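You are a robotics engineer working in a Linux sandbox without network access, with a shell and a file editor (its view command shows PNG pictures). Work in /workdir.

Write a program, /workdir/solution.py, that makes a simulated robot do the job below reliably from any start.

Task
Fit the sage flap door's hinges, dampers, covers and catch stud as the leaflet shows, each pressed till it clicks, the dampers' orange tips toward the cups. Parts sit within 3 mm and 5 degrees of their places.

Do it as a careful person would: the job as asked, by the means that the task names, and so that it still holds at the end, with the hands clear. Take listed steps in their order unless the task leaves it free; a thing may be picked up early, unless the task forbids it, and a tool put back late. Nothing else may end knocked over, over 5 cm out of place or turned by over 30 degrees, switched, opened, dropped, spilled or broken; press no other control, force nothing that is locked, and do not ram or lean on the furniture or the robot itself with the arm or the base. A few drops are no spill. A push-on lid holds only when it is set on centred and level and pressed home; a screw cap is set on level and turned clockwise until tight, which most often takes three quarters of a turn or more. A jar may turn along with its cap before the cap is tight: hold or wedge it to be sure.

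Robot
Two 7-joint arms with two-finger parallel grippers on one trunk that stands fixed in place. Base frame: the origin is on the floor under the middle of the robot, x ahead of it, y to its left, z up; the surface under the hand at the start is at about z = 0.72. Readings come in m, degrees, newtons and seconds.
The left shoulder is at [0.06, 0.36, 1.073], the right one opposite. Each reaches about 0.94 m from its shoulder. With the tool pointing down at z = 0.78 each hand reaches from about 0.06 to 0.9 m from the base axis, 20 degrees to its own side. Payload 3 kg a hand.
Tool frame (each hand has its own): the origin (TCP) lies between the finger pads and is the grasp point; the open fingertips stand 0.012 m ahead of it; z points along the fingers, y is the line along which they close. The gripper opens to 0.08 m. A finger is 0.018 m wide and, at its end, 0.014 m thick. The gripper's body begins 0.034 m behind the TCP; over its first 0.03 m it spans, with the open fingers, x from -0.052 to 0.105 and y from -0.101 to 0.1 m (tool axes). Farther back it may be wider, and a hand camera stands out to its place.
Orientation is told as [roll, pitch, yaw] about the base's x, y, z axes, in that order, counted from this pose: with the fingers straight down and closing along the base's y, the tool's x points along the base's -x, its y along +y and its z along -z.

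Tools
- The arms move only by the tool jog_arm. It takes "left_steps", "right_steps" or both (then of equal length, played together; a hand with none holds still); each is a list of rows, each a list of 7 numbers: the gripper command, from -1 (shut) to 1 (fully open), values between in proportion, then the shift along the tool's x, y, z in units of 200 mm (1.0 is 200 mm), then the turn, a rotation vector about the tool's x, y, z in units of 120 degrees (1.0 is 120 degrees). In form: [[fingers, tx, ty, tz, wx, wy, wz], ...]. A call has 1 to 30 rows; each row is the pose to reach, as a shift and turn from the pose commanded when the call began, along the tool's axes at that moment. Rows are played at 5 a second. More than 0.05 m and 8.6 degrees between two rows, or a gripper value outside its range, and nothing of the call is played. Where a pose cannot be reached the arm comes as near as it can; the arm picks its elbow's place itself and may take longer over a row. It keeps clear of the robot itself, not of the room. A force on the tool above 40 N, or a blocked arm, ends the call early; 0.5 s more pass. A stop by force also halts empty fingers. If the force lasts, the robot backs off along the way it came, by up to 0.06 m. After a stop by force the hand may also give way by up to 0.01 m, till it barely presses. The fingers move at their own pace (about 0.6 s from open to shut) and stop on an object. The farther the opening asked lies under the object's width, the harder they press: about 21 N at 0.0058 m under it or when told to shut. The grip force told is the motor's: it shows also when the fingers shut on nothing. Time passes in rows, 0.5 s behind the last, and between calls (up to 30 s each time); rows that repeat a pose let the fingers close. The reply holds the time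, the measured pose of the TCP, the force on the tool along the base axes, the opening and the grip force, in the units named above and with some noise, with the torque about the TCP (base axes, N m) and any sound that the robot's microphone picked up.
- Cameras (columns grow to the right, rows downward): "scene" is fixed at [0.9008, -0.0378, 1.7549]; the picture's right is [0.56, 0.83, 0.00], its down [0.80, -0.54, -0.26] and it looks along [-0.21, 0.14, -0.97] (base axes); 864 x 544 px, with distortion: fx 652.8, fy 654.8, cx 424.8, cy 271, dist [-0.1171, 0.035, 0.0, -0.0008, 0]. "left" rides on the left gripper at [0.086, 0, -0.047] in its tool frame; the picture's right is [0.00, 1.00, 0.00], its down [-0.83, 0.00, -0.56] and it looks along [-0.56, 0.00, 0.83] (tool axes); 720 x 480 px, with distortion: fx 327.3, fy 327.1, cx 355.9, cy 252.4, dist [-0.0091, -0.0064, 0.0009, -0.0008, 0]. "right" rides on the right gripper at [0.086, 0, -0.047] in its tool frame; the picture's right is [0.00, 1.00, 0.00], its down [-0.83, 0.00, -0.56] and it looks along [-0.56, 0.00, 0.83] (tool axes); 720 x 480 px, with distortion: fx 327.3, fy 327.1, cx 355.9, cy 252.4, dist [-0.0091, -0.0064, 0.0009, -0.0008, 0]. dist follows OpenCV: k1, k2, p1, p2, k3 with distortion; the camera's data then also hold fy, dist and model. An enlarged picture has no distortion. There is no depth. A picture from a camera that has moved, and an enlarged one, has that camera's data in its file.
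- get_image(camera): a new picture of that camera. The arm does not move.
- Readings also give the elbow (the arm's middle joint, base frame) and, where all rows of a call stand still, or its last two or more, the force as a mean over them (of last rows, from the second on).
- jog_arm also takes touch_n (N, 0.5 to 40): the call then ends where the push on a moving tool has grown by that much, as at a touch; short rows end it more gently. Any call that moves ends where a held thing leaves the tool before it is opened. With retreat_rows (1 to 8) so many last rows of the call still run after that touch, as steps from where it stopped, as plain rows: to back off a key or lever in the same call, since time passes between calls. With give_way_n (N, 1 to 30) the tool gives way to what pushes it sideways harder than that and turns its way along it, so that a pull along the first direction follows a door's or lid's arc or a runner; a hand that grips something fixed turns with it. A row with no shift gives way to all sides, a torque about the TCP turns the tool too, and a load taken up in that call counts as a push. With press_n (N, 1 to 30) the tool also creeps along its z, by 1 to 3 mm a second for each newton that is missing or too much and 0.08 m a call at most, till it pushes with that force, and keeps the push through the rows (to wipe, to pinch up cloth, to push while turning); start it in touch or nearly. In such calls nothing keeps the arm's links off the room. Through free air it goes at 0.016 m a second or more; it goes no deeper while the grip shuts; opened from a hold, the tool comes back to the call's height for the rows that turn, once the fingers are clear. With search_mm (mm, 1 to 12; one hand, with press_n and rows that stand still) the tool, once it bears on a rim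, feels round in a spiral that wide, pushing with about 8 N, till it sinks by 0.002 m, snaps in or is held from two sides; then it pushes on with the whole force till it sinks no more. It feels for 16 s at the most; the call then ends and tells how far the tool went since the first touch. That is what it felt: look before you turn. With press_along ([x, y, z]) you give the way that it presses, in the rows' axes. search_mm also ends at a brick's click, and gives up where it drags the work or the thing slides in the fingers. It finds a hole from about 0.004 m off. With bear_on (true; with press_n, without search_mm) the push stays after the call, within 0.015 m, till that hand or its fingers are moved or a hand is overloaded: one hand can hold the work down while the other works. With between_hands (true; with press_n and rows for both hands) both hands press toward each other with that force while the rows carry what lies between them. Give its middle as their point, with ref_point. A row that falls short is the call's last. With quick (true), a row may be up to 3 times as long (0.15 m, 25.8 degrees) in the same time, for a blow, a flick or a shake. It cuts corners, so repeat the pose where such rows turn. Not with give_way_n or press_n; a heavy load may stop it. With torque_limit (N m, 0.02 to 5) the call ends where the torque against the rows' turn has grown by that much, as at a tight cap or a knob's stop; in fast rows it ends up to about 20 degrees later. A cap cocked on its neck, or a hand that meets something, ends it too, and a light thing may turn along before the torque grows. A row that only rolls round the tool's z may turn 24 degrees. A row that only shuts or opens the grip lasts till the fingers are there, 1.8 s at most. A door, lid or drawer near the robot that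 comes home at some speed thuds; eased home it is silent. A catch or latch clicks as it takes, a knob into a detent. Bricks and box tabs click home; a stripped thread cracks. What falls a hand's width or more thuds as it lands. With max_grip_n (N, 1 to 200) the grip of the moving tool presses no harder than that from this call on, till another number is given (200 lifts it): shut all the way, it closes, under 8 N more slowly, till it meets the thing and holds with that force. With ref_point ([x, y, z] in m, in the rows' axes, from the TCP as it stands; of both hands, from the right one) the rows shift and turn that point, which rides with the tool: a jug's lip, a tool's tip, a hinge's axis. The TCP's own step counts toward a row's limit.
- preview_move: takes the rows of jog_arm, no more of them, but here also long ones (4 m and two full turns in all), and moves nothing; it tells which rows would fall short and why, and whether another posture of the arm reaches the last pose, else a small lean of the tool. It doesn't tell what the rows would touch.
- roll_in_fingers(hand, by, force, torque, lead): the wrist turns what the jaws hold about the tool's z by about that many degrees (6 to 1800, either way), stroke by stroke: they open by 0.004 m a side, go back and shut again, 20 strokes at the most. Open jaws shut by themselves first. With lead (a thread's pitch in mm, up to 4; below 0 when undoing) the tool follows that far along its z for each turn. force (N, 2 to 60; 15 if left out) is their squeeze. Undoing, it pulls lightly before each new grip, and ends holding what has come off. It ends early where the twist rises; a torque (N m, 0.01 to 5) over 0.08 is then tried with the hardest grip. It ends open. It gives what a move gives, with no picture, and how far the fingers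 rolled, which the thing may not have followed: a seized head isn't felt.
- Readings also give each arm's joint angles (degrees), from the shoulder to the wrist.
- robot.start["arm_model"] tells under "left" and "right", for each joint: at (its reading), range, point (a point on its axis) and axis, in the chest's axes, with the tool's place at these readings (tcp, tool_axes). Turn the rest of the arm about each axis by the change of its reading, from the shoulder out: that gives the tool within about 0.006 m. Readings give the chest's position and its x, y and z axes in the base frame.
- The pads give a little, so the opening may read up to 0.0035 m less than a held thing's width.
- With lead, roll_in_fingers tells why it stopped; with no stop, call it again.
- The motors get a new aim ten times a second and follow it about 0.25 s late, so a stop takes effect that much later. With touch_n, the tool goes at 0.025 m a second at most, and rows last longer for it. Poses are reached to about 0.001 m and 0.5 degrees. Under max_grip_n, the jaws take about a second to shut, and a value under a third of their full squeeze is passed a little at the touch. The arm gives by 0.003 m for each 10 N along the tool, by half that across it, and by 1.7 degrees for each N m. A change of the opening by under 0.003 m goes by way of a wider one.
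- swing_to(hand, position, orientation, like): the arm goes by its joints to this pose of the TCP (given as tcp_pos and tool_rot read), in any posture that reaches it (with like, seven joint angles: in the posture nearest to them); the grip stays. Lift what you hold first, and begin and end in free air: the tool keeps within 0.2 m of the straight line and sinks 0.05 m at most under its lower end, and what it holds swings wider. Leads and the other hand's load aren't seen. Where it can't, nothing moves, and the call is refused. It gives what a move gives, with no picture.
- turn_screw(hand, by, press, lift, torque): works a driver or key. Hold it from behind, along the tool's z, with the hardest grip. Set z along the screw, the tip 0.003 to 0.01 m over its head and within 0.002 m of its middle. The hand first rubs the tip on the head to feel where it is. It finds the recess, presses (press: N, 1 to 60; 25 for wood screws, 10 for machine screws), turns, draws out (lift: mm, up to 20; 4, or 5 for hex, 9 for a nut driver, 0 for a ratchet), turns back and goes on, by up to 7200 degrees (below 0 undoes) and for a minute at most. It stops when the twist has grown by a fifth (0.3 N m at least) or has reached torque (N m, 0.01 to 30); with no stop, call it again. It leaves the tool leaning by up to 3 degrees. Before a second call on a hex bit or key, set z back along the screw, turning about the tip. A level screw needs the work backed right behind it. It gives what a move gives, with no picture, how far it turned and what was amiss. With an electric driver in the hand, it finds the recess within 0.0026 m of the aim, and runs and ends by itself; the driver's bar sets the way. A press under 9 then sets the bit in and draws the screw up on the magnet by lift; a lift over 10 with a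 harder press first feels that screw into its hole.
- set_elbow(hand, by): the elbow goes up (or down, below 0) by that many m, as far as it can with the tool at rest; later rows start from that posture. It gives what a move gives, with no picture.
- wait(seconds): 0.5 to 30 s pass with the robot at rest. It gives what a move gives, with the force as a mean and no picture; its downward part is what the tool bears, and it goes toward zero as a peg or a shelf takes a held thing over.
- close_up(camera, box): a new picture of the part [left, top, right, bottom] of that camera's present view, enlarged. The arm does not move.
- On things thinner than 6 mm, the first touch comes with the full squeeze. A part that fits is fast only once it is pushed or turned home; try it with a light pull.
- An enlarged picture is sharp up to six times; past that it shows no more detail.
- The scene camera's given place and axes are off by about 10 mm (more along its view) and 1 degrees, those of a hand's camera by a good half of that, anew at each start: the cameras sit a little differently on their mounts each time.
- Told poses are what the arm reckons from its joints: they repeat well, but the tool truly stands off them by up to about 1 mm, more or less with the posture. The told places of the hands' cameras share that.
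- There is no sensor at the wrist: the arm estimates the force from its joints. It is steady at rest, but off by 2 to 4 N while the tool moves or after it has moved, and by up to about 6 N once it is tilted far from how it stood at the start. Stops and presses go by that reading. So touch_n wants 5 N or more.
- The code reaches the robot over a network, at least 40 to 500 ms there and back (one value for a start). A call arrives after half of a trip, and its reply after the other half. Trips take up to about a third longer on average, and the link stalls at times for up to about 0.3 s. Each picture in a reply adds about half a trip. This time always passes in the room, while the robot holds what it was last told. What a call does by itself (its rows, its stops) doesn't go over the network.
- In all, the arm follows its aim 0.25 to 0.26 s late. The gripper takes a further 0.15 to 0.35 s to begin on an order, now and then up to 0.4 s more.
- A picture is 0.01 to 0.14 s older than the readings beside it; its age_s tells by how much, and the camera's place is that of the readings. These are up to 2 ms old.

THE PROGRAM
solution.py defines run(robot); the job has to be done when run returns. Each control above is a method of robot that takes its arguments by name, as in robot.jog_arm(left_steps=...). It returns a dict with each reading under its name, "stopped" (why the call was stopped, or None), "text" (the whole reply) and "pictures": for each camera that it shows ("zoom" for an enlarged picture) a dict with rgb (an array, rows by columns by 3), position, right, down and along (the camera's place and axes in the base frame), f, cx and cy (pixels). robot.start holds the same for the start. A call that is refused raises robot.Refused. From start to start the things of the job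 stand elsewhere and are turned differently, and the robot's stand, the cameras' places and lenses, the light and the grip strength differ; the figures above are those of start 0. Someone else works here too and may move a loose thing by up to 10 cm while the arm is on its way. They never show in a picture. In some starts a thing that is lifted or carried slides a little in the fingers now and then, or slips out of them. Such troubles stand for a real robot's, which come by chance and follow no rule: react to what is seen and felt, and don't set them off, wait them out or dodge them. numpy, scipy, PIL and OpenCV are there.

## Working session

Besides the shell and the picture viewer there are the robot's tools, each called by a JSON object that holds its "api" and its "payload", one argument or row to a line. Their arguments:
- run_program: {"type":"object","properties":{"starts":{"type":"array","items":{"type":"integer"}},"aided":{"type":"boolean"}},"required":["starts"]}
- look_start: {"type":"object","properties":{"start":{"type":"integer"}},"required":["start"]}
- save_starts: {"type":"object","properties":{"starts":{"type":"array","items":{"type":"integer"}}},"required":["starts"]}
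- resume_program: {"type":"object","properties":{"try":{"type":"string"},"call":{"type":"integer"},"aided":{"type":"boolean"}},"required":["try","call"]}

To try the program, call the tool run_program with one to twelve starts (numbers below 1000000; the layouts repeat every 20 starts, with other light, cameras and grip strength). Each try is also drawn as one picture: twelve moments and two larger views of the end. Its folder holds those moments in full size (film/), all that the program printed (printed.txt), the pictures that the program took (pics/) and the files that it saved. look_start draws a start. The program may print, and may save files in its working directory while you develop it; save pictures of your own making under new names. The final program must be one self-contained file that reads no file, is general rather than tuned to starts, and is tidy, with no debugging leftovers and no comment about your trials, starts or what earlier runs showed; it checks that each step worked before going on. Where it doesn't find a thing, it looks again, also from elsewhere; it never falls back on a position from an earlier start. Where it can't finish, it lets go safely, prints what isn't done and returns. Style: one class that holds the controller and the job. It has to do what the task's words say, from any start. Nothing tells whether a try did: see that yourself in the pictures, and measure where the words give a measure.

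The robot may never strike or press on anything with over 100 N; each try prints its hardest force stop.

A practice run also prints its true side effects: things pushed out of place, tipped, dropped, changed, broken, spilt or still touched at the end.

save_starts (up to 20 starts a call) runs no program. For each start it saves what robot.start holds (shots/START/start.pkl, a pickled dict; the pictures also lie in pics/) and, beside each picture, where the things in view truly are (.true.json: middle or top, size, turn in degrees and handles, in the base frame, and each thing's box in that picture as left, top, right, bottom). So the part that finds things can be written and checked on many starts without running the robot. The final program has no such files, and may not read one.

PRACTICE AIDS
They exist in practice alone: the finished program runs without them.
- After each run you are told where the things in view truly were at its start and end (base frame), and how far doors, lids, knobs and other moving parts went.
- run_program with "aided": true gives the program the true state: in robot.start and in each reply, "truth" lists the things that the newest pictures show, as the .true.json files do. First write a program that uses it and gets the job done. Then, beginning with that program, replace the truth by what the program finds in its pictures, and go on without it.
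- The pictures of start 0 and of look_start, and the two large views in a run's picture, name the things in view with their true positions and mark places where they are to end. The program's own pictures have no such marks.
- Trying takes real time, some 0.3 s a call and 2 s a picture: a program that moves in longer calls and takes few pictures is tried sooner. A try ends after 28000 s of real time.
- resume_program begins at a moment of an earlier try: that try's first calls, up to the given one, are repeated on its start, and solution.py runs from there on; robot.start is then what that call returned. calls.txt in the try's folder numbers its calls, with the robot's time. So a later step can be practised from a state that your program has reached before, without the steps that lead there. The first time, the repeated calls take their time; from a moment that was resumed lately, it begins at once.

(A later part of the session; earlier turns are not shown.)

View /workdir/w/m2.png

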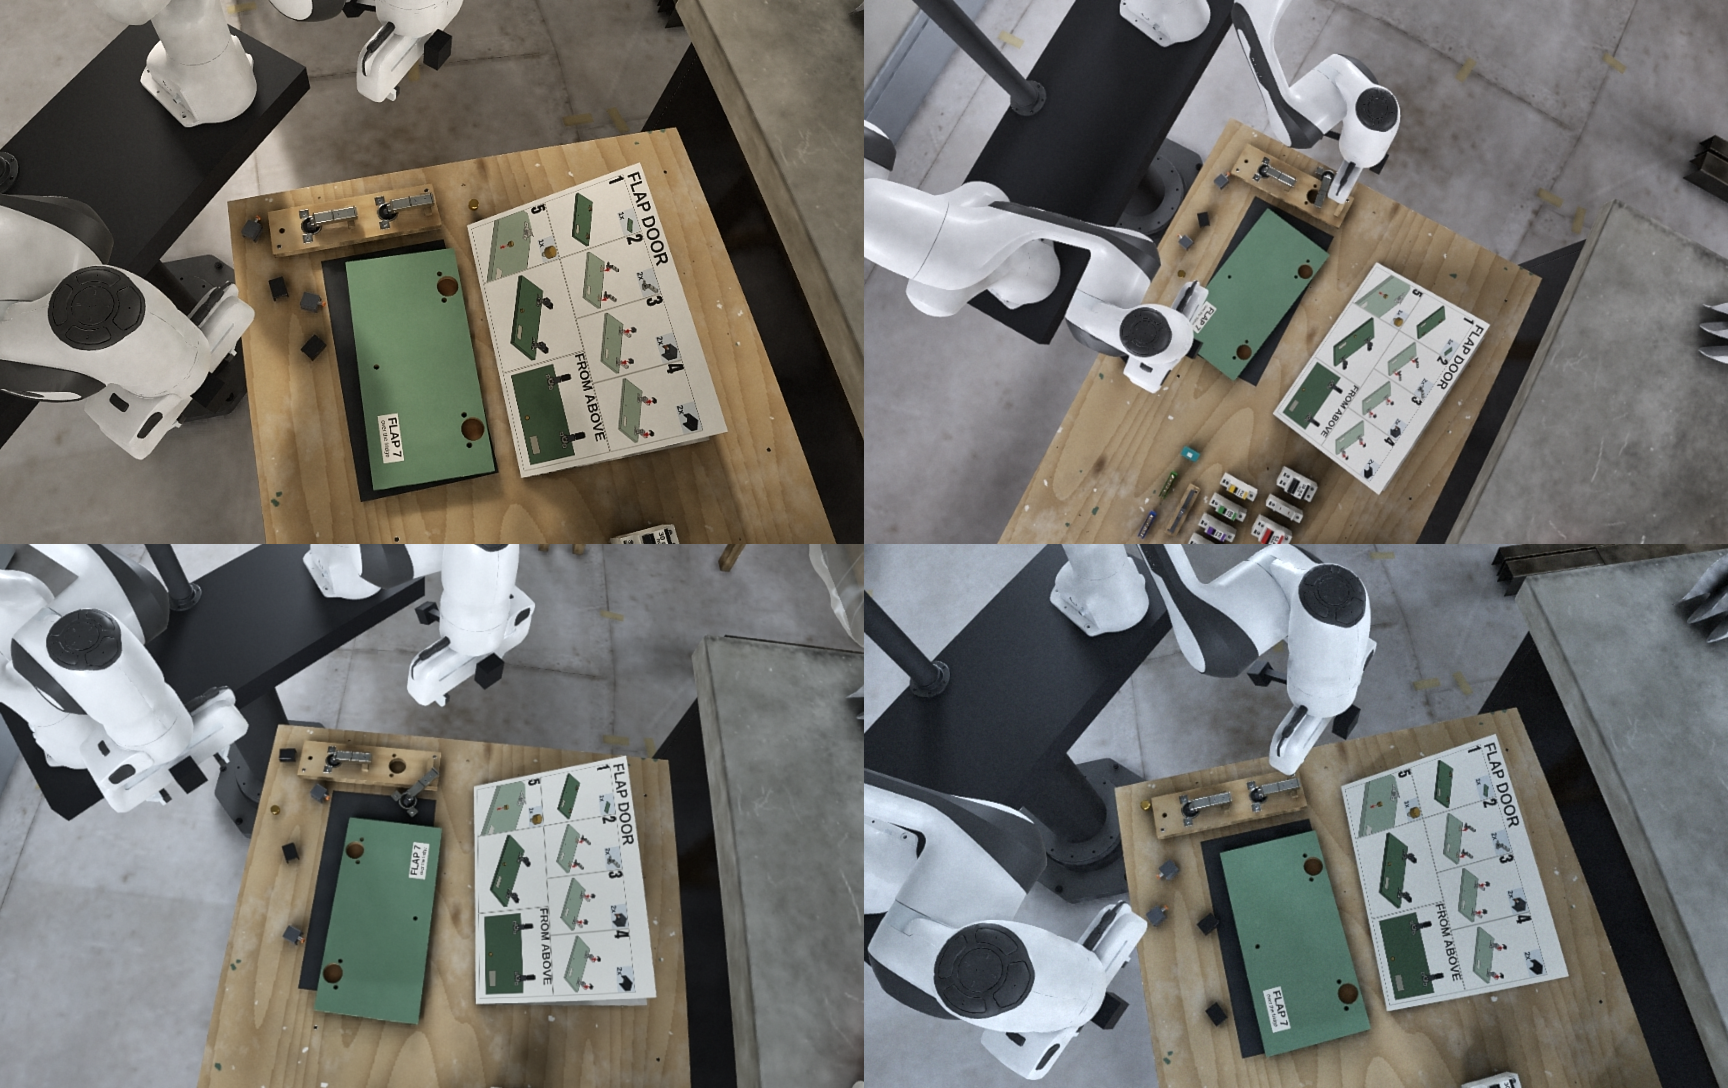

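View /workdir/w/m3.png

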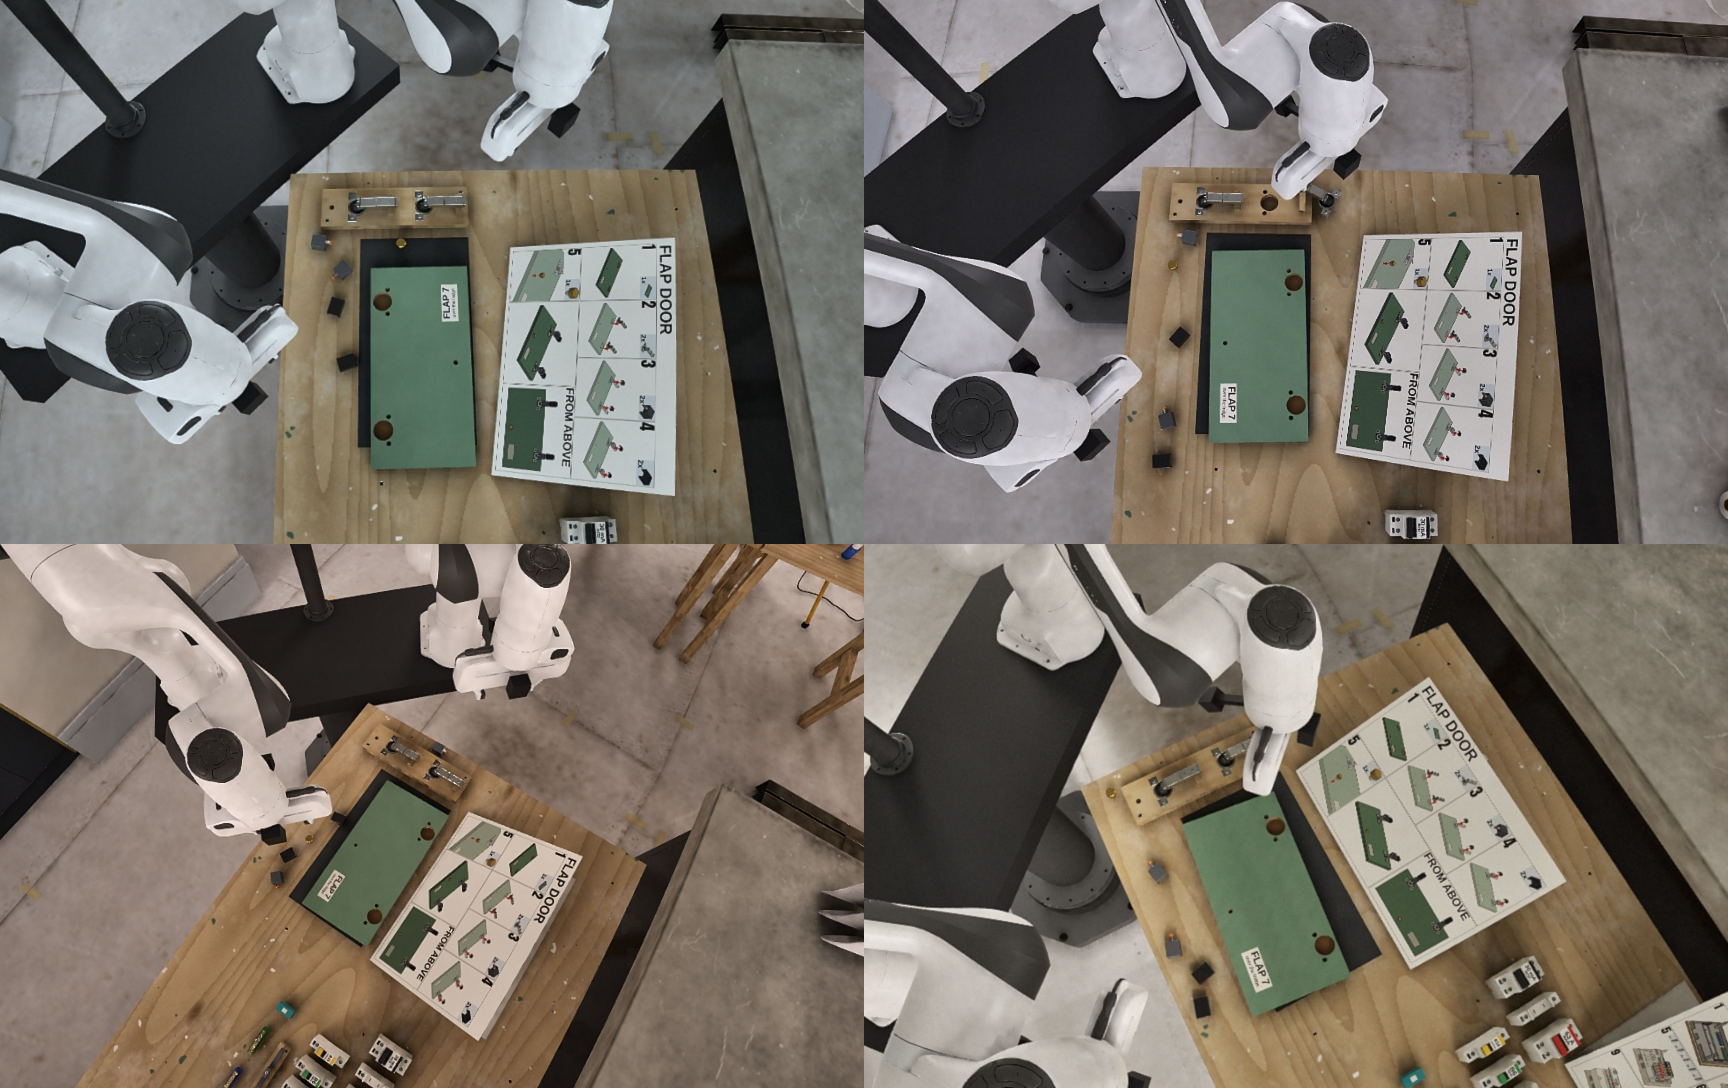

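View /workdir/w/m4.png

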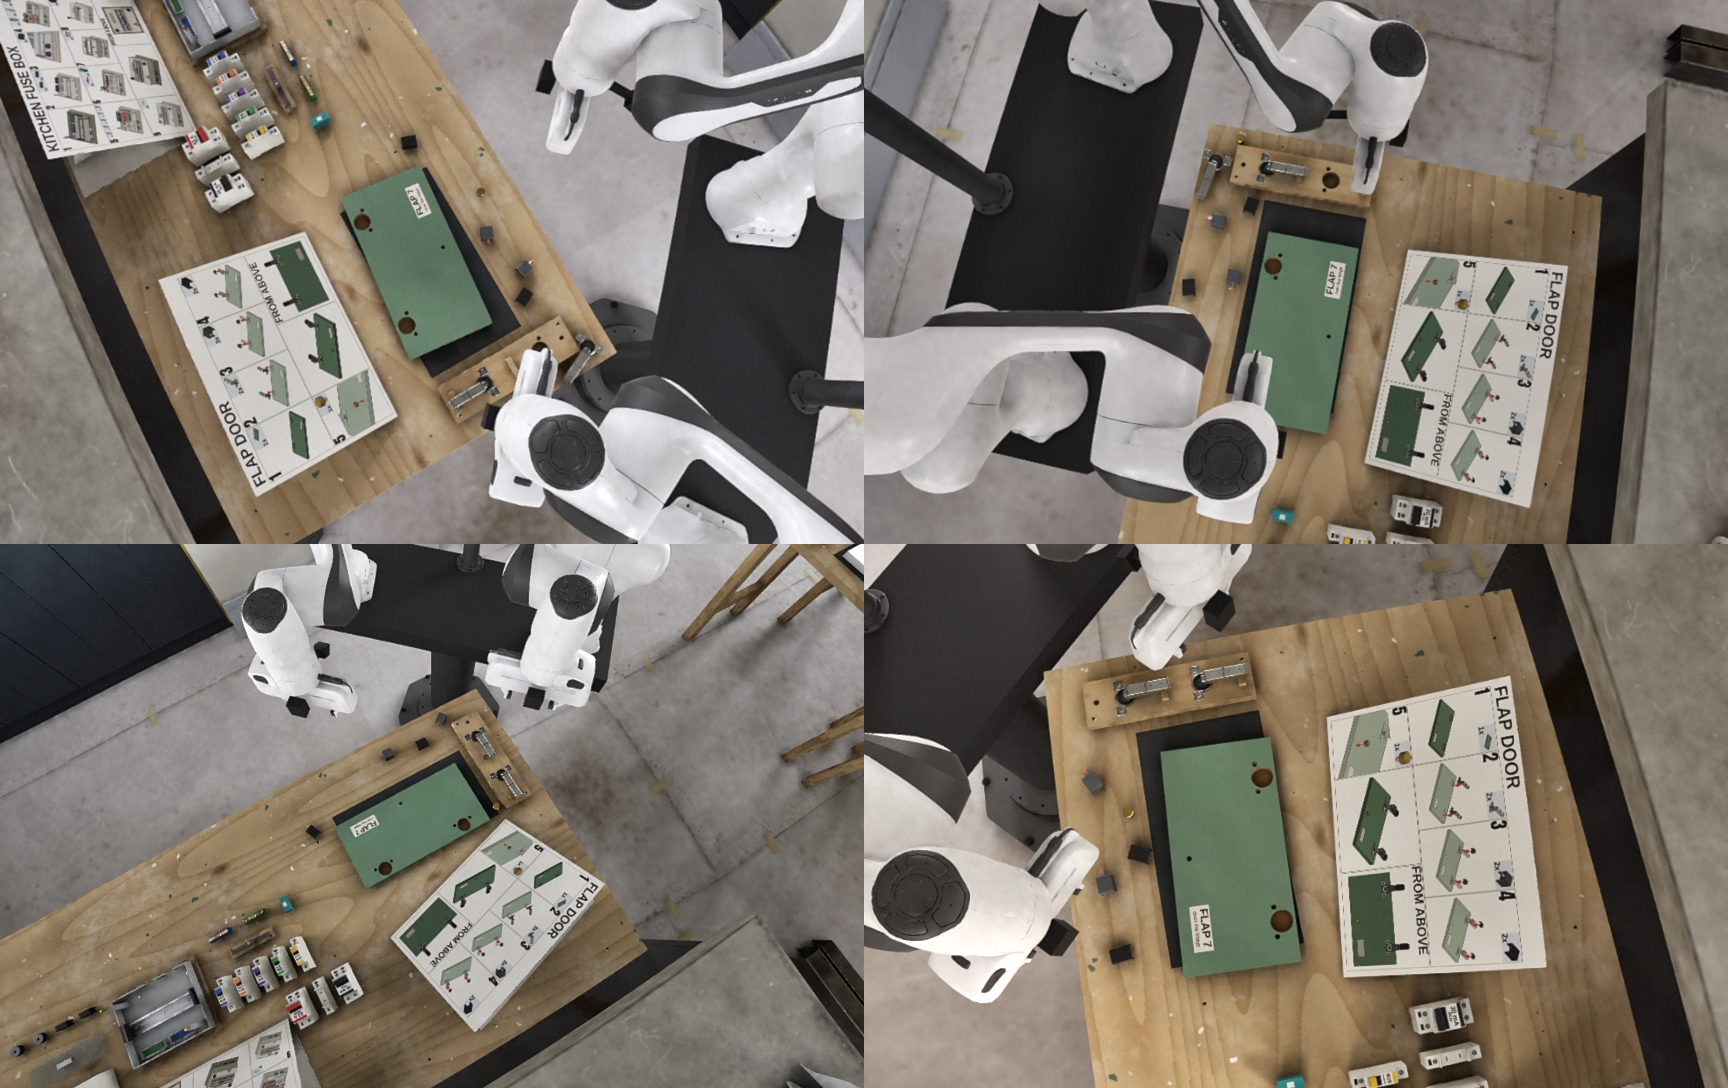

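```bash
cd /workdir && cat > w/lib0.py <<'EOF'
import numpy as np, cv2, pickle
from scipy.spatial.transform import Rotation as Rot
R0=np.diag([-1.,1.,-1.])
def rpy(r,p,y): return Rot.from_euler('xyz',[r,p,y],degrees=True).as_matrix()@R0
def torpy(R): return Rot.from_matrix(R@R0).as_euler('xyz',degrees=True)
class B:
    def __init__(s,robot):
        s.r=robot; s.last=robot.start; s.g={'left':1.,'right':1.}; s.n=0
    def pose(s,h): return np.array(s.last[h+'_tcp_pos']), rpy(*s.last[h+'_tool_rot'])
    def rows(s,h,p,R,g=None,step=0.04,ang=7.5,hold=1):
        p0,Ra=s.pose(h); g=s.g[h] if g is None else g
        d=Ra.T@(np.array(p)-p0); w=Rot.from_matrix(Ra.T@R).as_rotvec()
        n=int(max(1,np.ceil(np.linalg.norm(d)/step),np.ceil(np.degrees(np.linalg.norm(w))/ang)))
        rows=[[g,*(d*k/n/0.2),*(np.degrees(w)*k/n/120)] for k in range(1,n+1)]
        return rows+[rows[-1]]*hold
    def move(s,h,p,R,g=None,step=0.04,ang=7.5,hold=1,**kw):
        while True:
            rows=s.rows(h,p,R,g,step,ang,hold)
            if g is not None: s.g[h]=g
            s.last=s.r.jog_arm(**{h+'_steps':[[float(x) for x in r] for r in rows[:30]]},**kw)
            if len(rows)<=30 or s.last['stopped']: break
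        s.say(h); return s.last
    def say(s,h):
        l=s.last
        print('t%.1f'%l['time_s'],h,l[h+'_tcp_pos'],l[h+'_tool_rot'],'F',l[h+'_contact_force'],'w',l[h+'_width'],l[h+'_grasp_force'],'stop',l['stopped'],{k:v for k,v in l.items() if 'sound' in k}, list(l.get('pictures',{})))
    def pic(s,c,name,box=None):
        r=s.r.get_image(camera=c) if box is None else s.r.close_up(camera=c,box=box)
        p=list(r['pictures'].values())[0]
        pickle.dump((p,{k:v for k,v in r.items() if k!='pictures'}),open(name+'.pkl','wb'))
        cv2.imwrite(name+'.png',p['rgb'][:,:,::-1]); return p
EOF
cat w/lib0.py > solution.py; cat >> solution.py <<'EOF'
def run(robot):
    b=B(robot)
    print(robot.start.get('truth'))
    r=robot.close_up(camera='scene',box=[470,200,680,360]); print(r['text']); print({k:(v if k!='rgb' else v.shape) for k,v in r['pictures']['zoom'].items()})
    r=robot.close_up(camera='scene',box=[470,345,680,505])
    r=b.move('left',[0.45,0.12,0.90],rpy(0,0,45)); print(r['text']); print(r.keys())
    b.pic('left','a1')
    r=b.move('left',[0.464,0.117,0.83],rpy(0,0,-45))
    b.pic('left','a2')
    b.pic('left','a3',[240,100,480,300])
    r=b.move('left',[0.75,0.22,0.95],rpy(0,0,45))
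    b.pic('left','a4')
    r=robot.preview_move(left_steps=[[1,0,0,0,0,0,1.0],[1,0,0,0,0,0,2.0]]); print(r)
EOF
```

```text
(no output)
```

{"api": "run_program", "payload": {
  "starts": [0],
  "aided": true
}}

```text
start 0: the program ran to its end; ended at 13 s after 10 calls; force stops 0; side effects: none; picture: runs/002_start0/film.png
truly, at the start (base frame, m): sage flap door middle [0.725, 0.0, 0.731], turned -41.0 degrees; press-in hinge middle [0.464, 0.117, 0.746], turned -45.0 degrees; soft-close damper middle [0.555, -0.079, 0.731], turned -133.0 degrees; arm cover middle [0.451, -0.039, 0.727], turned -19.0 degrees; press-in hinge middle [0.556, 0.209, 0.746], turned -45.0 degrees; soft-close damper middle [0.584, -0.149, 0.731], turned -127.0 degrees; arm cover middle [0.76, -0.252, 0.727], turned -15.0 degrees; catch stud middle [0.347, 0.055, 0.73], turned -108.0 degrees
truly, at the end (base frame, m): sage flap door middle [0.725, 0.0, 0.731], turned -41.0 degrees; press-in hinge middle [0.464, 0.117, 0.746], turned -45.0 degrees; soft-close damper middle [0.555, -0.079, 0.731], turned -133.0 degrees; arm cover middle [0.451, -0.039, 0.727], turned -19.0 degrees; press-in hinge middle [0.556, 0.209, 0.746], turned -45.0 degrees; soft-close damper middle [0.584, -0.149, 0.731], turned -127.0 degrees; arm cover middle [0.76, -0.252, 0.727], turned -15.0 degrees; catch stud middle [0.347, 0.055, 0.73], turned -108.0 degrees; flap door leaflet middle [0.938, 0.234, 0.794], turned -36.0 degrees
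.9726]
right_tool_rot: [0.0, 0.0, -0.1]
right_contact_force: [-0.4, -0.4, -1.2]
right_wrist_torque: [0.19, -0.36, 0.03]
right_width: 0.0801
right_grasp_force: 0.1
right_joint angles: [7.8, 4.1, 5.1, 129.1, -0.5, 46.8, 13.3]
right_elbow: [0.163, -0.3391, 1.3818]
left joints allow a turn about the tool's z of: [280.0, -40.0]
chest position: [-0.0001, -0.0001, 1.073]
chest axes: [[1.0, 0.0, 0.0001], [0.0, 1.0, 0.0], [-0.0001, 0.0, 1.0]]
dict_keys(['stopped', 'text', 'time_s', 'left_tcp_pos', 'left_tool_rot', 'left_contact_force', 'left_wrist_torque', 'left_width', 'left_grasp_force', 'left_joint angles', 'left_elbow', 'right_tcp_pos', 'right_tool_rot', 'right_contact_force', 'right_wrist_torque', 'right_width', 'right_grasp_force', 'right_joint angles', 'right_elbow', "left joints allow a turn about the tool's z of", 'chest position', 'chest axes', 'truth', 'pictures'])
t7.4 left [0.4647, 0.117, 0.8302] [0.0, -0.1, -44.9] F [-0.3, 0.8, 0.4] w 0.0801 0.1 stop None {} []
t11.8 left [0.749, 0.2193, 0.9504] [0.2, -0.3, 45.1] F [-1.5, 1.9, -1.0] w 0.0801 0.0 stop None {} []
{'stopped': None, 'text': 'every row is in reach', 'every row is in reach': '', 'truth': [{'name': 'sage flap door', 'centre': [0.725, 0.0, 0.731], 'size': [0.36, 0.18, 0.019], 'yaw': -41.0, 'tilt': 0, 'foot_top_z': [0.722, 0.741]}, {'name': 'press-in hinge', 'centre': [0.464, 0.117, 0.746], 'size': [0.062, 0.096, 0.038], 'yaw': -45.0, 'tilt': 0, 'foot_top_z': [0.726, 0.765]}, {'name': 'soft-close damper', 'centre': [0.555, -0.079, 0.731], 'size': [0.024, 0.039, 0.023], 'yaw': -133.0, 'tilt': 0, 'foot_top_z': [0.72, 0.743]}, {'name': 'arm cover', 'centre': [0.451, -0.039, 0.727], 'size': [0.024, 0.033, 0.015], 'yaw': -19.0, 'tilt': 0, 'foot_top_z': [0.72, 0.735]}, {'name': 'press-in hinge', 'centre': [0.556,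 0.209, 0.746], 'size': [0.062, 0.096, 0.038], 'yaw': -45.0, 'tilt': 0, 'foot_top_z': [0.726, 0.765]}, {'name': 'soft-close damper', 'centre': [0.584, -0.149, 0.731], 'size': [0.024, 0.039, 0.023], 'yaw': -127.0, 'tilt': 0, 'foot_top_z': [0.72, 0.743]}, {'name': 'arm cover', 'centre': [0.76, -0.252, 0.727], 'size': [0.024, 0.033, 0.015], 'yaw': -15.0, 'tilt': 0, 'foot_top_z': [0.72, 0.735]}, {'name': 'catch stud', 'centre': [0.347, 0.055, 0.73], 'size': [0.018, 0.018, 0.02], 'yaw': -108.0, 'tilt': 0, 'foot_top_z': [0.72, 0.74]}, {'name': 'flap door leaflet', 'centre': [0.938, 0.234, 0.794], 'size': [0.42, 0.306, 0.147], 'yaw': -36.0, 'tilt': 0, 'foot_top_z': [0.72, 0.867]}], 'pictures': {}}
```

```bash
cd /workdir && ls -R runs/002_start0 | head -60; head -60 runs/002_start0/printed.txt | cut -c1-300; cat runs/002_start0/calls.txt
```

```text
runs/002_start0:
a1.pkl
a1.png
a2.pkl
a2.png
a3.pkl
a3.png
a4.pkl
a4.png
calls.txt
film
film.png
pics
printed.txt
solution.py

runs/002_start0/film:
00_0s.png
01_0s.png
02_7s.png
03_7s.png
04_7s.png
05_7s.png
06_13s.png
07_13s.png
08_13s.png
09_13s.png
10_13s.png
11_13s.png

runs/002_start0/pics:
000_left.json
000_left.png
000_right.json
000_right.png
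000_scene.json
000_scene.png
001_zoom.json
001_zoom.png
002_zoom.json
002_zoom.png
004_left.json
004_left.png
007_left.json
007_left.png
008_zoom.json
008_zoom.png
010_left.json
010_left.png
[{'name': 'sage flap door', 'centre': [0.725, 0.0, 0.731], 'size': [0.36, 0.18, 0.019], 'yaw': -41.0, 'tilt': 0, 'foot_top_z': [0.722, 0.741]}, {'name': 'press-in hinge', 'centre': [0.464, 0.117, 0.746], 'size': [0.062, 0.096, 0.038], 'yaw': -45.0, 'tilt': 0, 'foot_top_z': [0.726, 0.765]}, {'name': 
3.34 times; it has an f, cx and cy of its own
{'position': array([ 0.9008, -0.0378,  1.7549]), 'right': array([0.56  , 0.8285, 0.    ]), 'down': array([ 0.801 , -0.5415, -0.2552]), 'along': array([-0.2115,  0.1429, -0.9669]), 'f': 2180.9, 'cx': -79.0, 'cy': 241.2, 'age_s': 0.098, 'rgb': (544, 864, 3)}
t3.3 left [0.4499, 0.1201, 0.9] [0.1, 0.2, 45.0] F [-0.8, 2.3, 0.4] w 0.0801 0.1 stop None {} []
time_s: 3.3
left_tcp_pos: [0.4499, 0.1201, 0.9]
left_tool_rot: [0.1, 0.2, 45.0]
left_contact_force: [-0.8, 2.3, 0.4]
left_wrist_torque: [-0.19, -0.15, 0.16]
left_width: 0.0801
left_grasp_force: 0.1
left_joint angles: [17.8, 2.1, 13.6, 145.3, -0.5, 32.8, 76.9]
left_elbow: [0.1409, 0.313, 1.386]
right_tcp_pos: [0.5755, -0.242, 0.9726]
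right_tool_rot: [0.0, 0.0, -0.1]
right_contact_force: [-0.4, -0.4, -1.2]
right_wrist_torque: [0.19, -0.36, 0.03]
right_width: 0.0801
right_grasp_force: 0.1
right_joint angles: [7.8, 4.1, 5.1, 129.1, -0.5, 46.8, 13.3]
right_elbow: [0.163, -0.3391, 1.3818]
left joints allow a turn about the tool's z of: [280.0, -40.0]
chest position: [-0.0001, -0.0001, 1.073]
chest axes: [[1.0, 0.0, 0.0001], [0.0, 1.0, 0.0], [-0.0001, 0.0, 1.0]]
dict_keys(['stopped', 'text', 'time_s', 'left_tcp_pos', 'left_tool_rot', 'left_contact_force', 'left_wrist_torque', 'left_width', 'left_grasp_force', 'left_joint angles', 'left_elbow', 'right_tcp_pos', 'right_tool_rot', 'right_contact_force', 'right_wrist_torque', 'right_width', 'right_grasp_force',
t7.4 left [0.4647, 0.117, 0.8302] [0.0, -0.1, -44.9] F [-0.3, 0.8, 0.4] w 0.0801 0.1 stop None {} []
t11.8 left [0.749, 0.2193, 0.9504] [0.2, -0.3, 45.1] F [-1.5, 1.9, -1.0] w 0.0801 0.0 stop None {} []
{'stopped': None, 'text': 'every row is in reach', 'every row is in reach': '', 'truth': [{'name': 'sage flap door', 'centre': [0.725, 0.0, 0.731], 'size': [0.36, 0.18, 0.019], 'yaw': -41.0, 'tilt': 0, 'foot_top_z': [0.722, 0.741]}, {'name': 'press-in hinge', 'centre': [0.464, 0.117, 0.746], 'size':
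1 0.2 s close_up
2 0.7 s close_up
3 3.3 s jog_arm
4 3.6 s get_image
5 7.4 s jog_arm
6 7.7 s get_image
7 8.2 s close_up
8 11.8 s jog_arm
9 12.1 s get_image
10 12.6 s preview_move
```

View /workdir/runs/002_start0/a4.png

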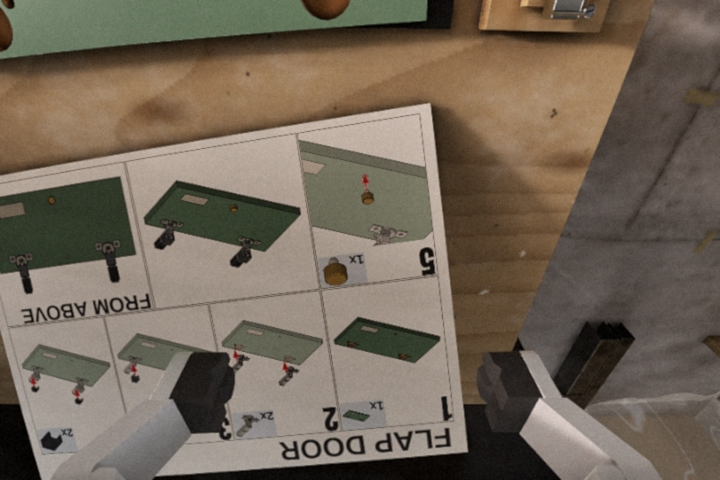

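View /workdir/runs/002_start0/a2.png

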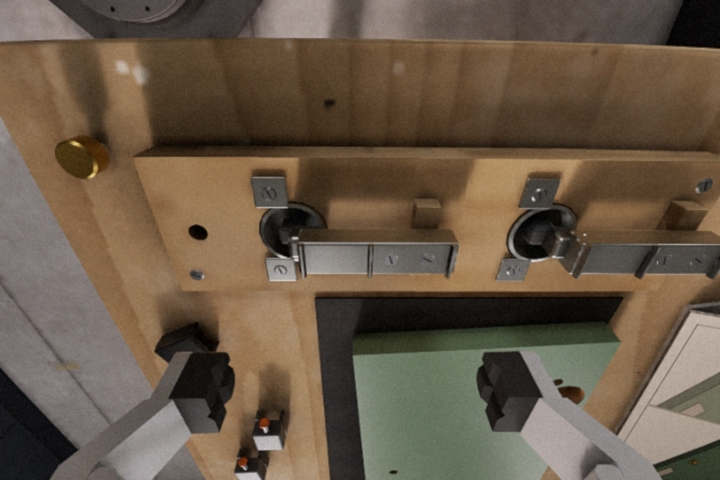

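View /workdir/runs/002_start0/a3.png

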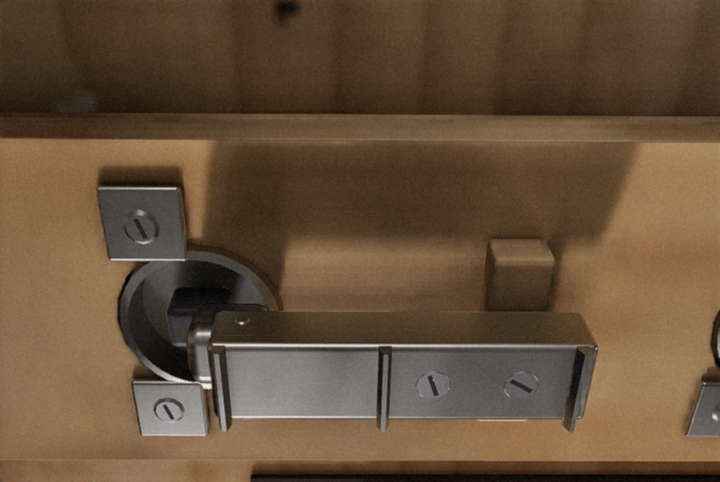

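View /workdir/runs/002_start0/film.png

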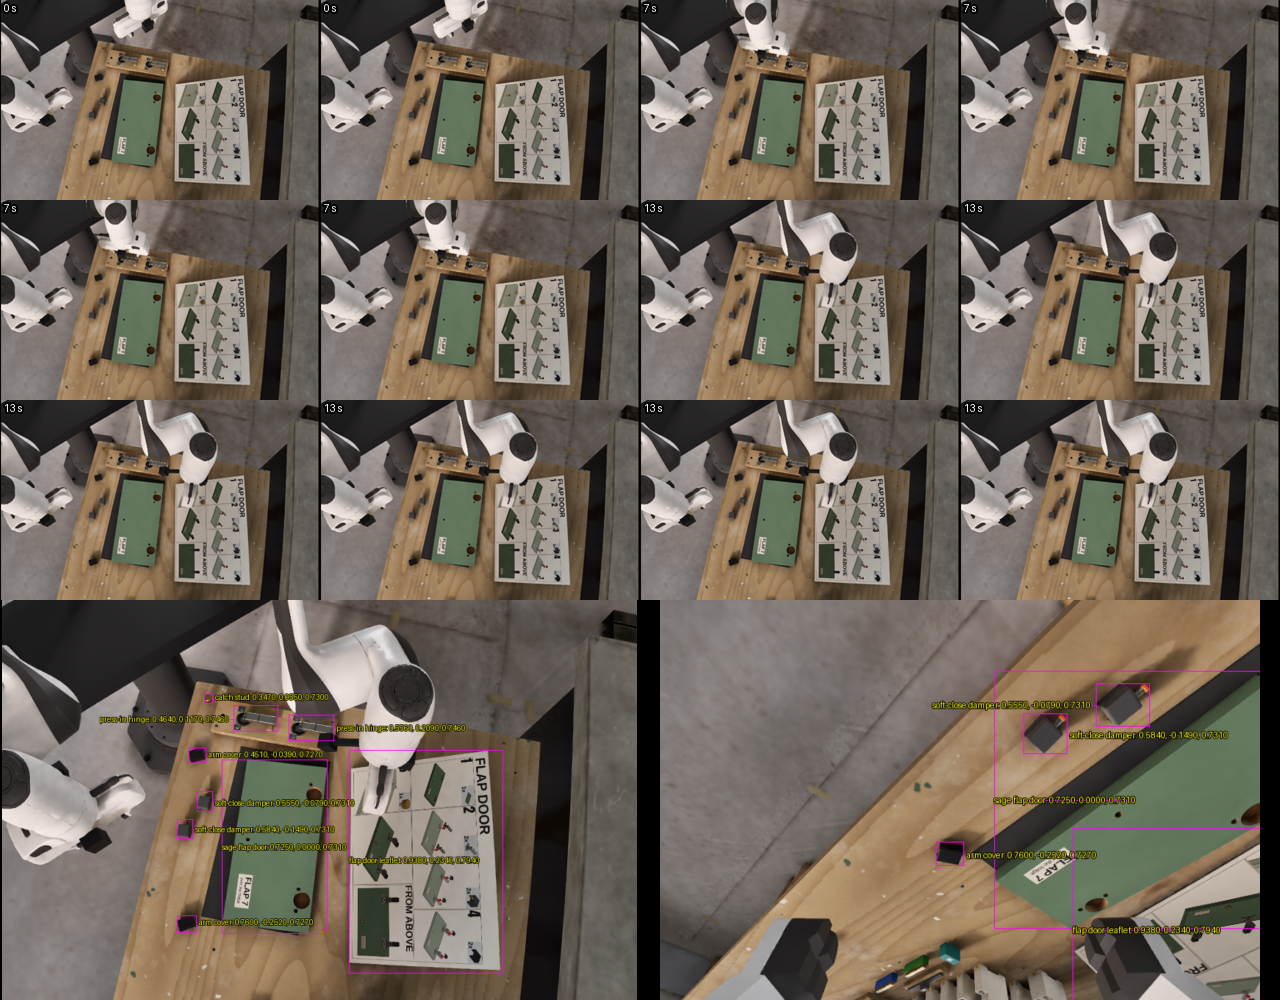

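```bash
cd /workdir && cat >> w/lib0.py <<'EOF'
    def proj(s,p,X):
        d=np.array(X)-p['position']; z=d@p['along']
        return np.array([p['cx']+p['f']*(d@p['right'])/z,p['cy']+p['f']*(d@p['down'])/z])
    def campose(s,h):
        p,R=s.pose(h)
        return dict(position=p+R@[0.086,0,-0.047],right=R@[0,1,0],down=R@[-0.827,0,-0.562],along=R@[-0.562,0,0.827],f=327.3,cx=355.9,cy=252.4)
    def zoomat(s,h,name,X,rad):
        c=s.campose(h); u=s.proj(c,X); z=(np.array(X)-c['position'])@c['along']; k=max(40,327*rad/z)
        box=[max(0,u[0]-1.5*k),max(0,u[1]-k),min(720,u[0]+1.5*k),min(480,u[1]+k)]
        return s.pic(h,name,[int(x) for x in box])
    def lookfrom(s,h,X,yaw,pitch,dist,up=0.0):
        # camera axis through X; pitch>0 tilts the fingers back toward the camera side
        R=rpy(0,pitch,yaw); al=R@[-0.562,0,0.827]; dn=R@[-0.827,0,-0.562]
        ray=al-up*dn; ray/=np.linalg.norm(ray)
        return s.move(h,np.array(X)-ray*dist-R@[0.086,0,-0.047],R)
EOF
cat w/lib0.py > solution.py; cat >> solution.py <<'EOF'
def run(robot):
    b=B(robot)
    b.move('right',[0.4,-0.45,1.05],rpy(0,0,0))
    b.move('left',[0.82,0.13,1.0],rpy(0,0,54))
    b.pic('left','l0')
    c=np.array([0.938,0.234,0.794]); ex=np.array([np.cos(np.radians(-36)),np.sin(np.radians(-36)),0]); ey=np.array([-ex[1],ex[0],0])*0.306/0.34+np.array([0,0,0.147/0.34])
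    b.move('left',[0.83,0.16,0.96],rpy(0,-10,54))
    b.pic('left','l1')
    for k,(u,v) in enumerate([(-0.05,0.06),(0.05,0.06),(0.15,0.06),(-0.14,-0.08),(0,-0.08),(0.14,-0.08)]):
        b.zoomat('left','p%d'%k,c+u*ex+v*ey,0.06)
    b.move('left',[0.6,0.15,1.0],rpy(0,0,0))
    H=[0.464,0.117,0.746]
    for k,(yaw,pitch,d) in enumerate([(-45,34,0.22),(-45,-25,0.2),(45,-25,0.2),(45,0,0.16),(0,0,0.16),(-90,0,0.16),(-135,0,0.16)]):
        b.lookfrom('left',H,yaw,pitch,d,0.2)
        b.zoomat('left','h%d'%k,H,0.04)
    b.move('left',[0.4,0.45,1.05],rpy(0,0,0))
    for nm,X,y0 in [('d',[0.584,-0.149,0.731],-127),('c',[0.76,-0.252,0.727],-15)]:
        for k,(yaw,pitch,d) in enumerate([(y0%90,34,0.2),(y0%90,-25,0.2),(y0%90-90,-25,0.2),(y0%90-45,-10,0.17)]):
            b.lookfrom('right',X,yaw,pitch,d,0.2)
            b.zoomat('right','%s%d'%(nm,k),X,0.02)
    X=[0.347,0.055,0.73]
    b.move('right',[0.45,-0.1,0.95],rpy(0,0,0))
    b.lookfrom('right',X,45,-30,0.2,0.2); b.zoomat('right','s0',X,0.02)
EOF
```

```text
(no output)
```

{"api": "run_program", "payload": {
  "starts": [0]
}}

```text
start 0: the program ran to its end; ended at 77 s after 46 calls; force stops 0; side effects: none; picture: runs/003_start0/film.png
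truly, at the start (base frame, m): sage flap door middle [0.725, 0.0, 0.731], turned -41.0 degrees; press-in hinge middle [0.464, 0.117, 0.746], turned -45.0 degrees; soft-close damper middle [0.555, -0.079, 0.731], turned -133.0 degrees; arm cover middle [0.451, -0.039, 0.727], turned -19.0 degrees; press-in hinge middle [0.556, 0.209, 0.746], turned -45.0 degrees; soft-close damper middle [0.584, -0.149, 0.731], turned -127.0 degrees; arm cover middle [0.76, -0.252, 0.727], turned -15.0 degrees; catch stud middle [0.347, 0.055, 0.73], turned -108.0 degrees
truly, at the end (base frame, m): sage flap door middle [0.725, 0.0, 0.731], turned -41.0 degrees; press-in hinge middle [0.464, 0.117, 0.746], turned -45.0 degrees; soft-close damper middle [0.555, -0.079, 0.731], turned -133.0 degrees; arm cover middle [0.451, -0.039, 0.727], turned -19.0 degrees; press-in hinge middle [0.556, 0.209, 0.746], turned -45.0 degrees; soft-close damper middle [0.584, -0.149, 0.731], turned -127.0 degrees; arm cover middle [0.76, -0.252, 0.727], turned -15.0 degrees; catch stud middle [0.347, 0.055, 0.73], turned -108.0 degrees
t2.5 right [0.4004, -0.4497, 1.0498] [0.1, 0.0, 0.0] F [2.1, -0.2, -0.1] w 0.0801 0.0 stop None {} []
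t5.6 left [0.8199, 0.1301, 0.9997] [0.0, 0.2, 54.0] F [-0.8, 2.0, 0.3] w 0.0801 0.0 stop None {} []
t7.5 left [0.8296, 0.1603, 0.9604] [0.1, -10.2, 54.1] F [-0.6, 0.9, 0.5] w 0.0801 0.1 stop None {} []
t13.6 left [0.6001, 0.1504, 0.9999] [-0.1, 0.0, 0.0] F [0.2, 2.1, 0.0] w 0.0801 0.0 stop None {} []
t16.2 left [0.5265, 0.055, 0.875] [-0.2, 34.0, -45.3] F [-1.2, -0.1, 0.2] w 0.0801 0.0 stop None {} []
t20.5 left [0.4273, 0.1529, 0.8732] [0.5, -25.2, -45.1] F [0.0, 3.0, 0.1] w 0.0801 0.1 stop None {} []
t25.2 left [0.4289, 0.0817, 0.8742] [-0.1, -24.9, 44.8] F [-1.2, 2.0, 0.0] w 0.0801 0.0 stop None {} []
t27.5 left [0.4805, 0.1339, 0.8465] [0.0, -0.1, 45.2] F [-1.0, 0.2, 0.1] w 0.0801 0.1 stop None {} []
t30.4 left [0.4873, 0.1167, 0.8465] [0.1, 0.1, 0.1] F [0.5, 0.9, -0.9] w 0.0801 0.0 stop None {} []
t34.5 left [0.465, 0.0937, 0.8456] [-0.3, 0.0, -90.2] F [0.0, 1.4, -0.4] w 0.0801 0.0 stop None {} []
t37.1 left [0.4466, 0.0998, 0.8465] [0.3, -0.1, -135.1] F [0.2, 1.2, -0.3] w 0.0801 0.1 stop None {} []
t42.4 left [0.3986, 0.4491, 1.0509] [0.2, 0.2, 0.5] F [0.8, 1.2, 0.9] w 0.0801 0.0 stop None {} []
t46.2 right [0.6342, -0.0821, 0.8398] [0.0, 34.1, 52.9] F [-0.4, 0.3, 0.0] w 0.0801 0.1 stop None {} []
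t49.2 right [0.5538, -0.1904, 0.8584] [-0.2, -25.1, 53.2] F [0.0, -1.0, -0.8] w 0.0801 0.1 stop None {} []
t53.3 right [0.5427, -0.1181, 0.859] [0.1, -25.0, -36.9] F [1.5, 0.3, -0.6] w 0.0801 0.1 stop None {} []
t56.2 right [0.5852, -0.1492, 0.8428] [0.1, -9.8, 7.8] F [1.2, 0.1, 0.1] w 0.0801 0.1 stop None {} []
t59.8 right [0.7731, -0.1707, 0.8358] [-1.4, 32.4, 71.7] F [1.4, -0.3, -1.8] w 0.0801 0.1 stop None {} []
t63.0 right [0.7477, -0.3007, 0.8549] [0.2, -24.8, 74.8] F [0.9, 0.1, -0.5] w 0.0801 0.1 stop None {} []
t67.1 right [0.7107, -0.2388, 0.8553] [0.2, -24.9, -14.9] F [2.2, -0.5, 0.3] w 0.0801 0.1 stop None {} []
t70.0 right [0.7603, -0.2521, 0.8382] [-0.1, -9.7, 30.1] F [0.2, 0.9, 0.2] w 0.0801 0.1 stop None {} []
t73.5 right [0.4497, -0.0992, 0.9487] [0.1, -0.3, -0.2] F [1.3, -0.7, -0.6] w 0.0801 0.0 stop None {} []
t76.1 right [0.3025, 0.0111, 0.8533] [-0.1, -29.8, 45.3] F [2.8, -2.1, 0.2] w 0.0801 0.0 stop None {} []
```

```bash
cd /workdir && cat > w/mont.py <<'EOF'
import sys,cv2,numpy as np
def mont(out,files,cols,w=600,flip=False,label=True):
    ims=[]
    for f in files:
        im=cv2.imread(f) if isinstance(f,str) else f
        if flip: im=im[::-1,::-1]
        h=int(w*2/3); s=min(w/im.shape[1],h/im.shape[0])
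        im=cv2.resize(im,None,fx=s,fy=s,interpolation=cv2.INTER_AREA if s<1 else cv2.INTER_LINEAR)
        c=np.zeros((h,w,3),np.uint8); c[:im.shape[0],:im.shape[1]]=im[:h,:w]
        if label and isinstance(f,str): cv2.putText(c,f.split('/')[-1][:-4],(3,14),0,0.5,(0,255,255),1)
        ims.append(c)
    while len(ims)%cols: ims.append(np.zeros_like(ims[0]))
    cv2.imwrite(out,np.vstack([np.hstack(ims[i:i+cols]) for i in range(0,len(ims),cols)]))
if __name__=='__main__':
    mont(sys.argv[1],sys.argv[4:],int(sys.argv[2]),abs(int(sys.argv[3])),int(sys.argv[3])<0)
EOF
R=runs/003_start0; python3 w/mont.py w/a.png 3 -600 $R/p?.png;  python3 w/mont.py w/b.png 3 -600 $R/h[0-5].png;  python3 w/mont.py w/c.png 3 -500 $R/d?.png $R/c?.png $R/s0.png
```

```text
(no output)
```

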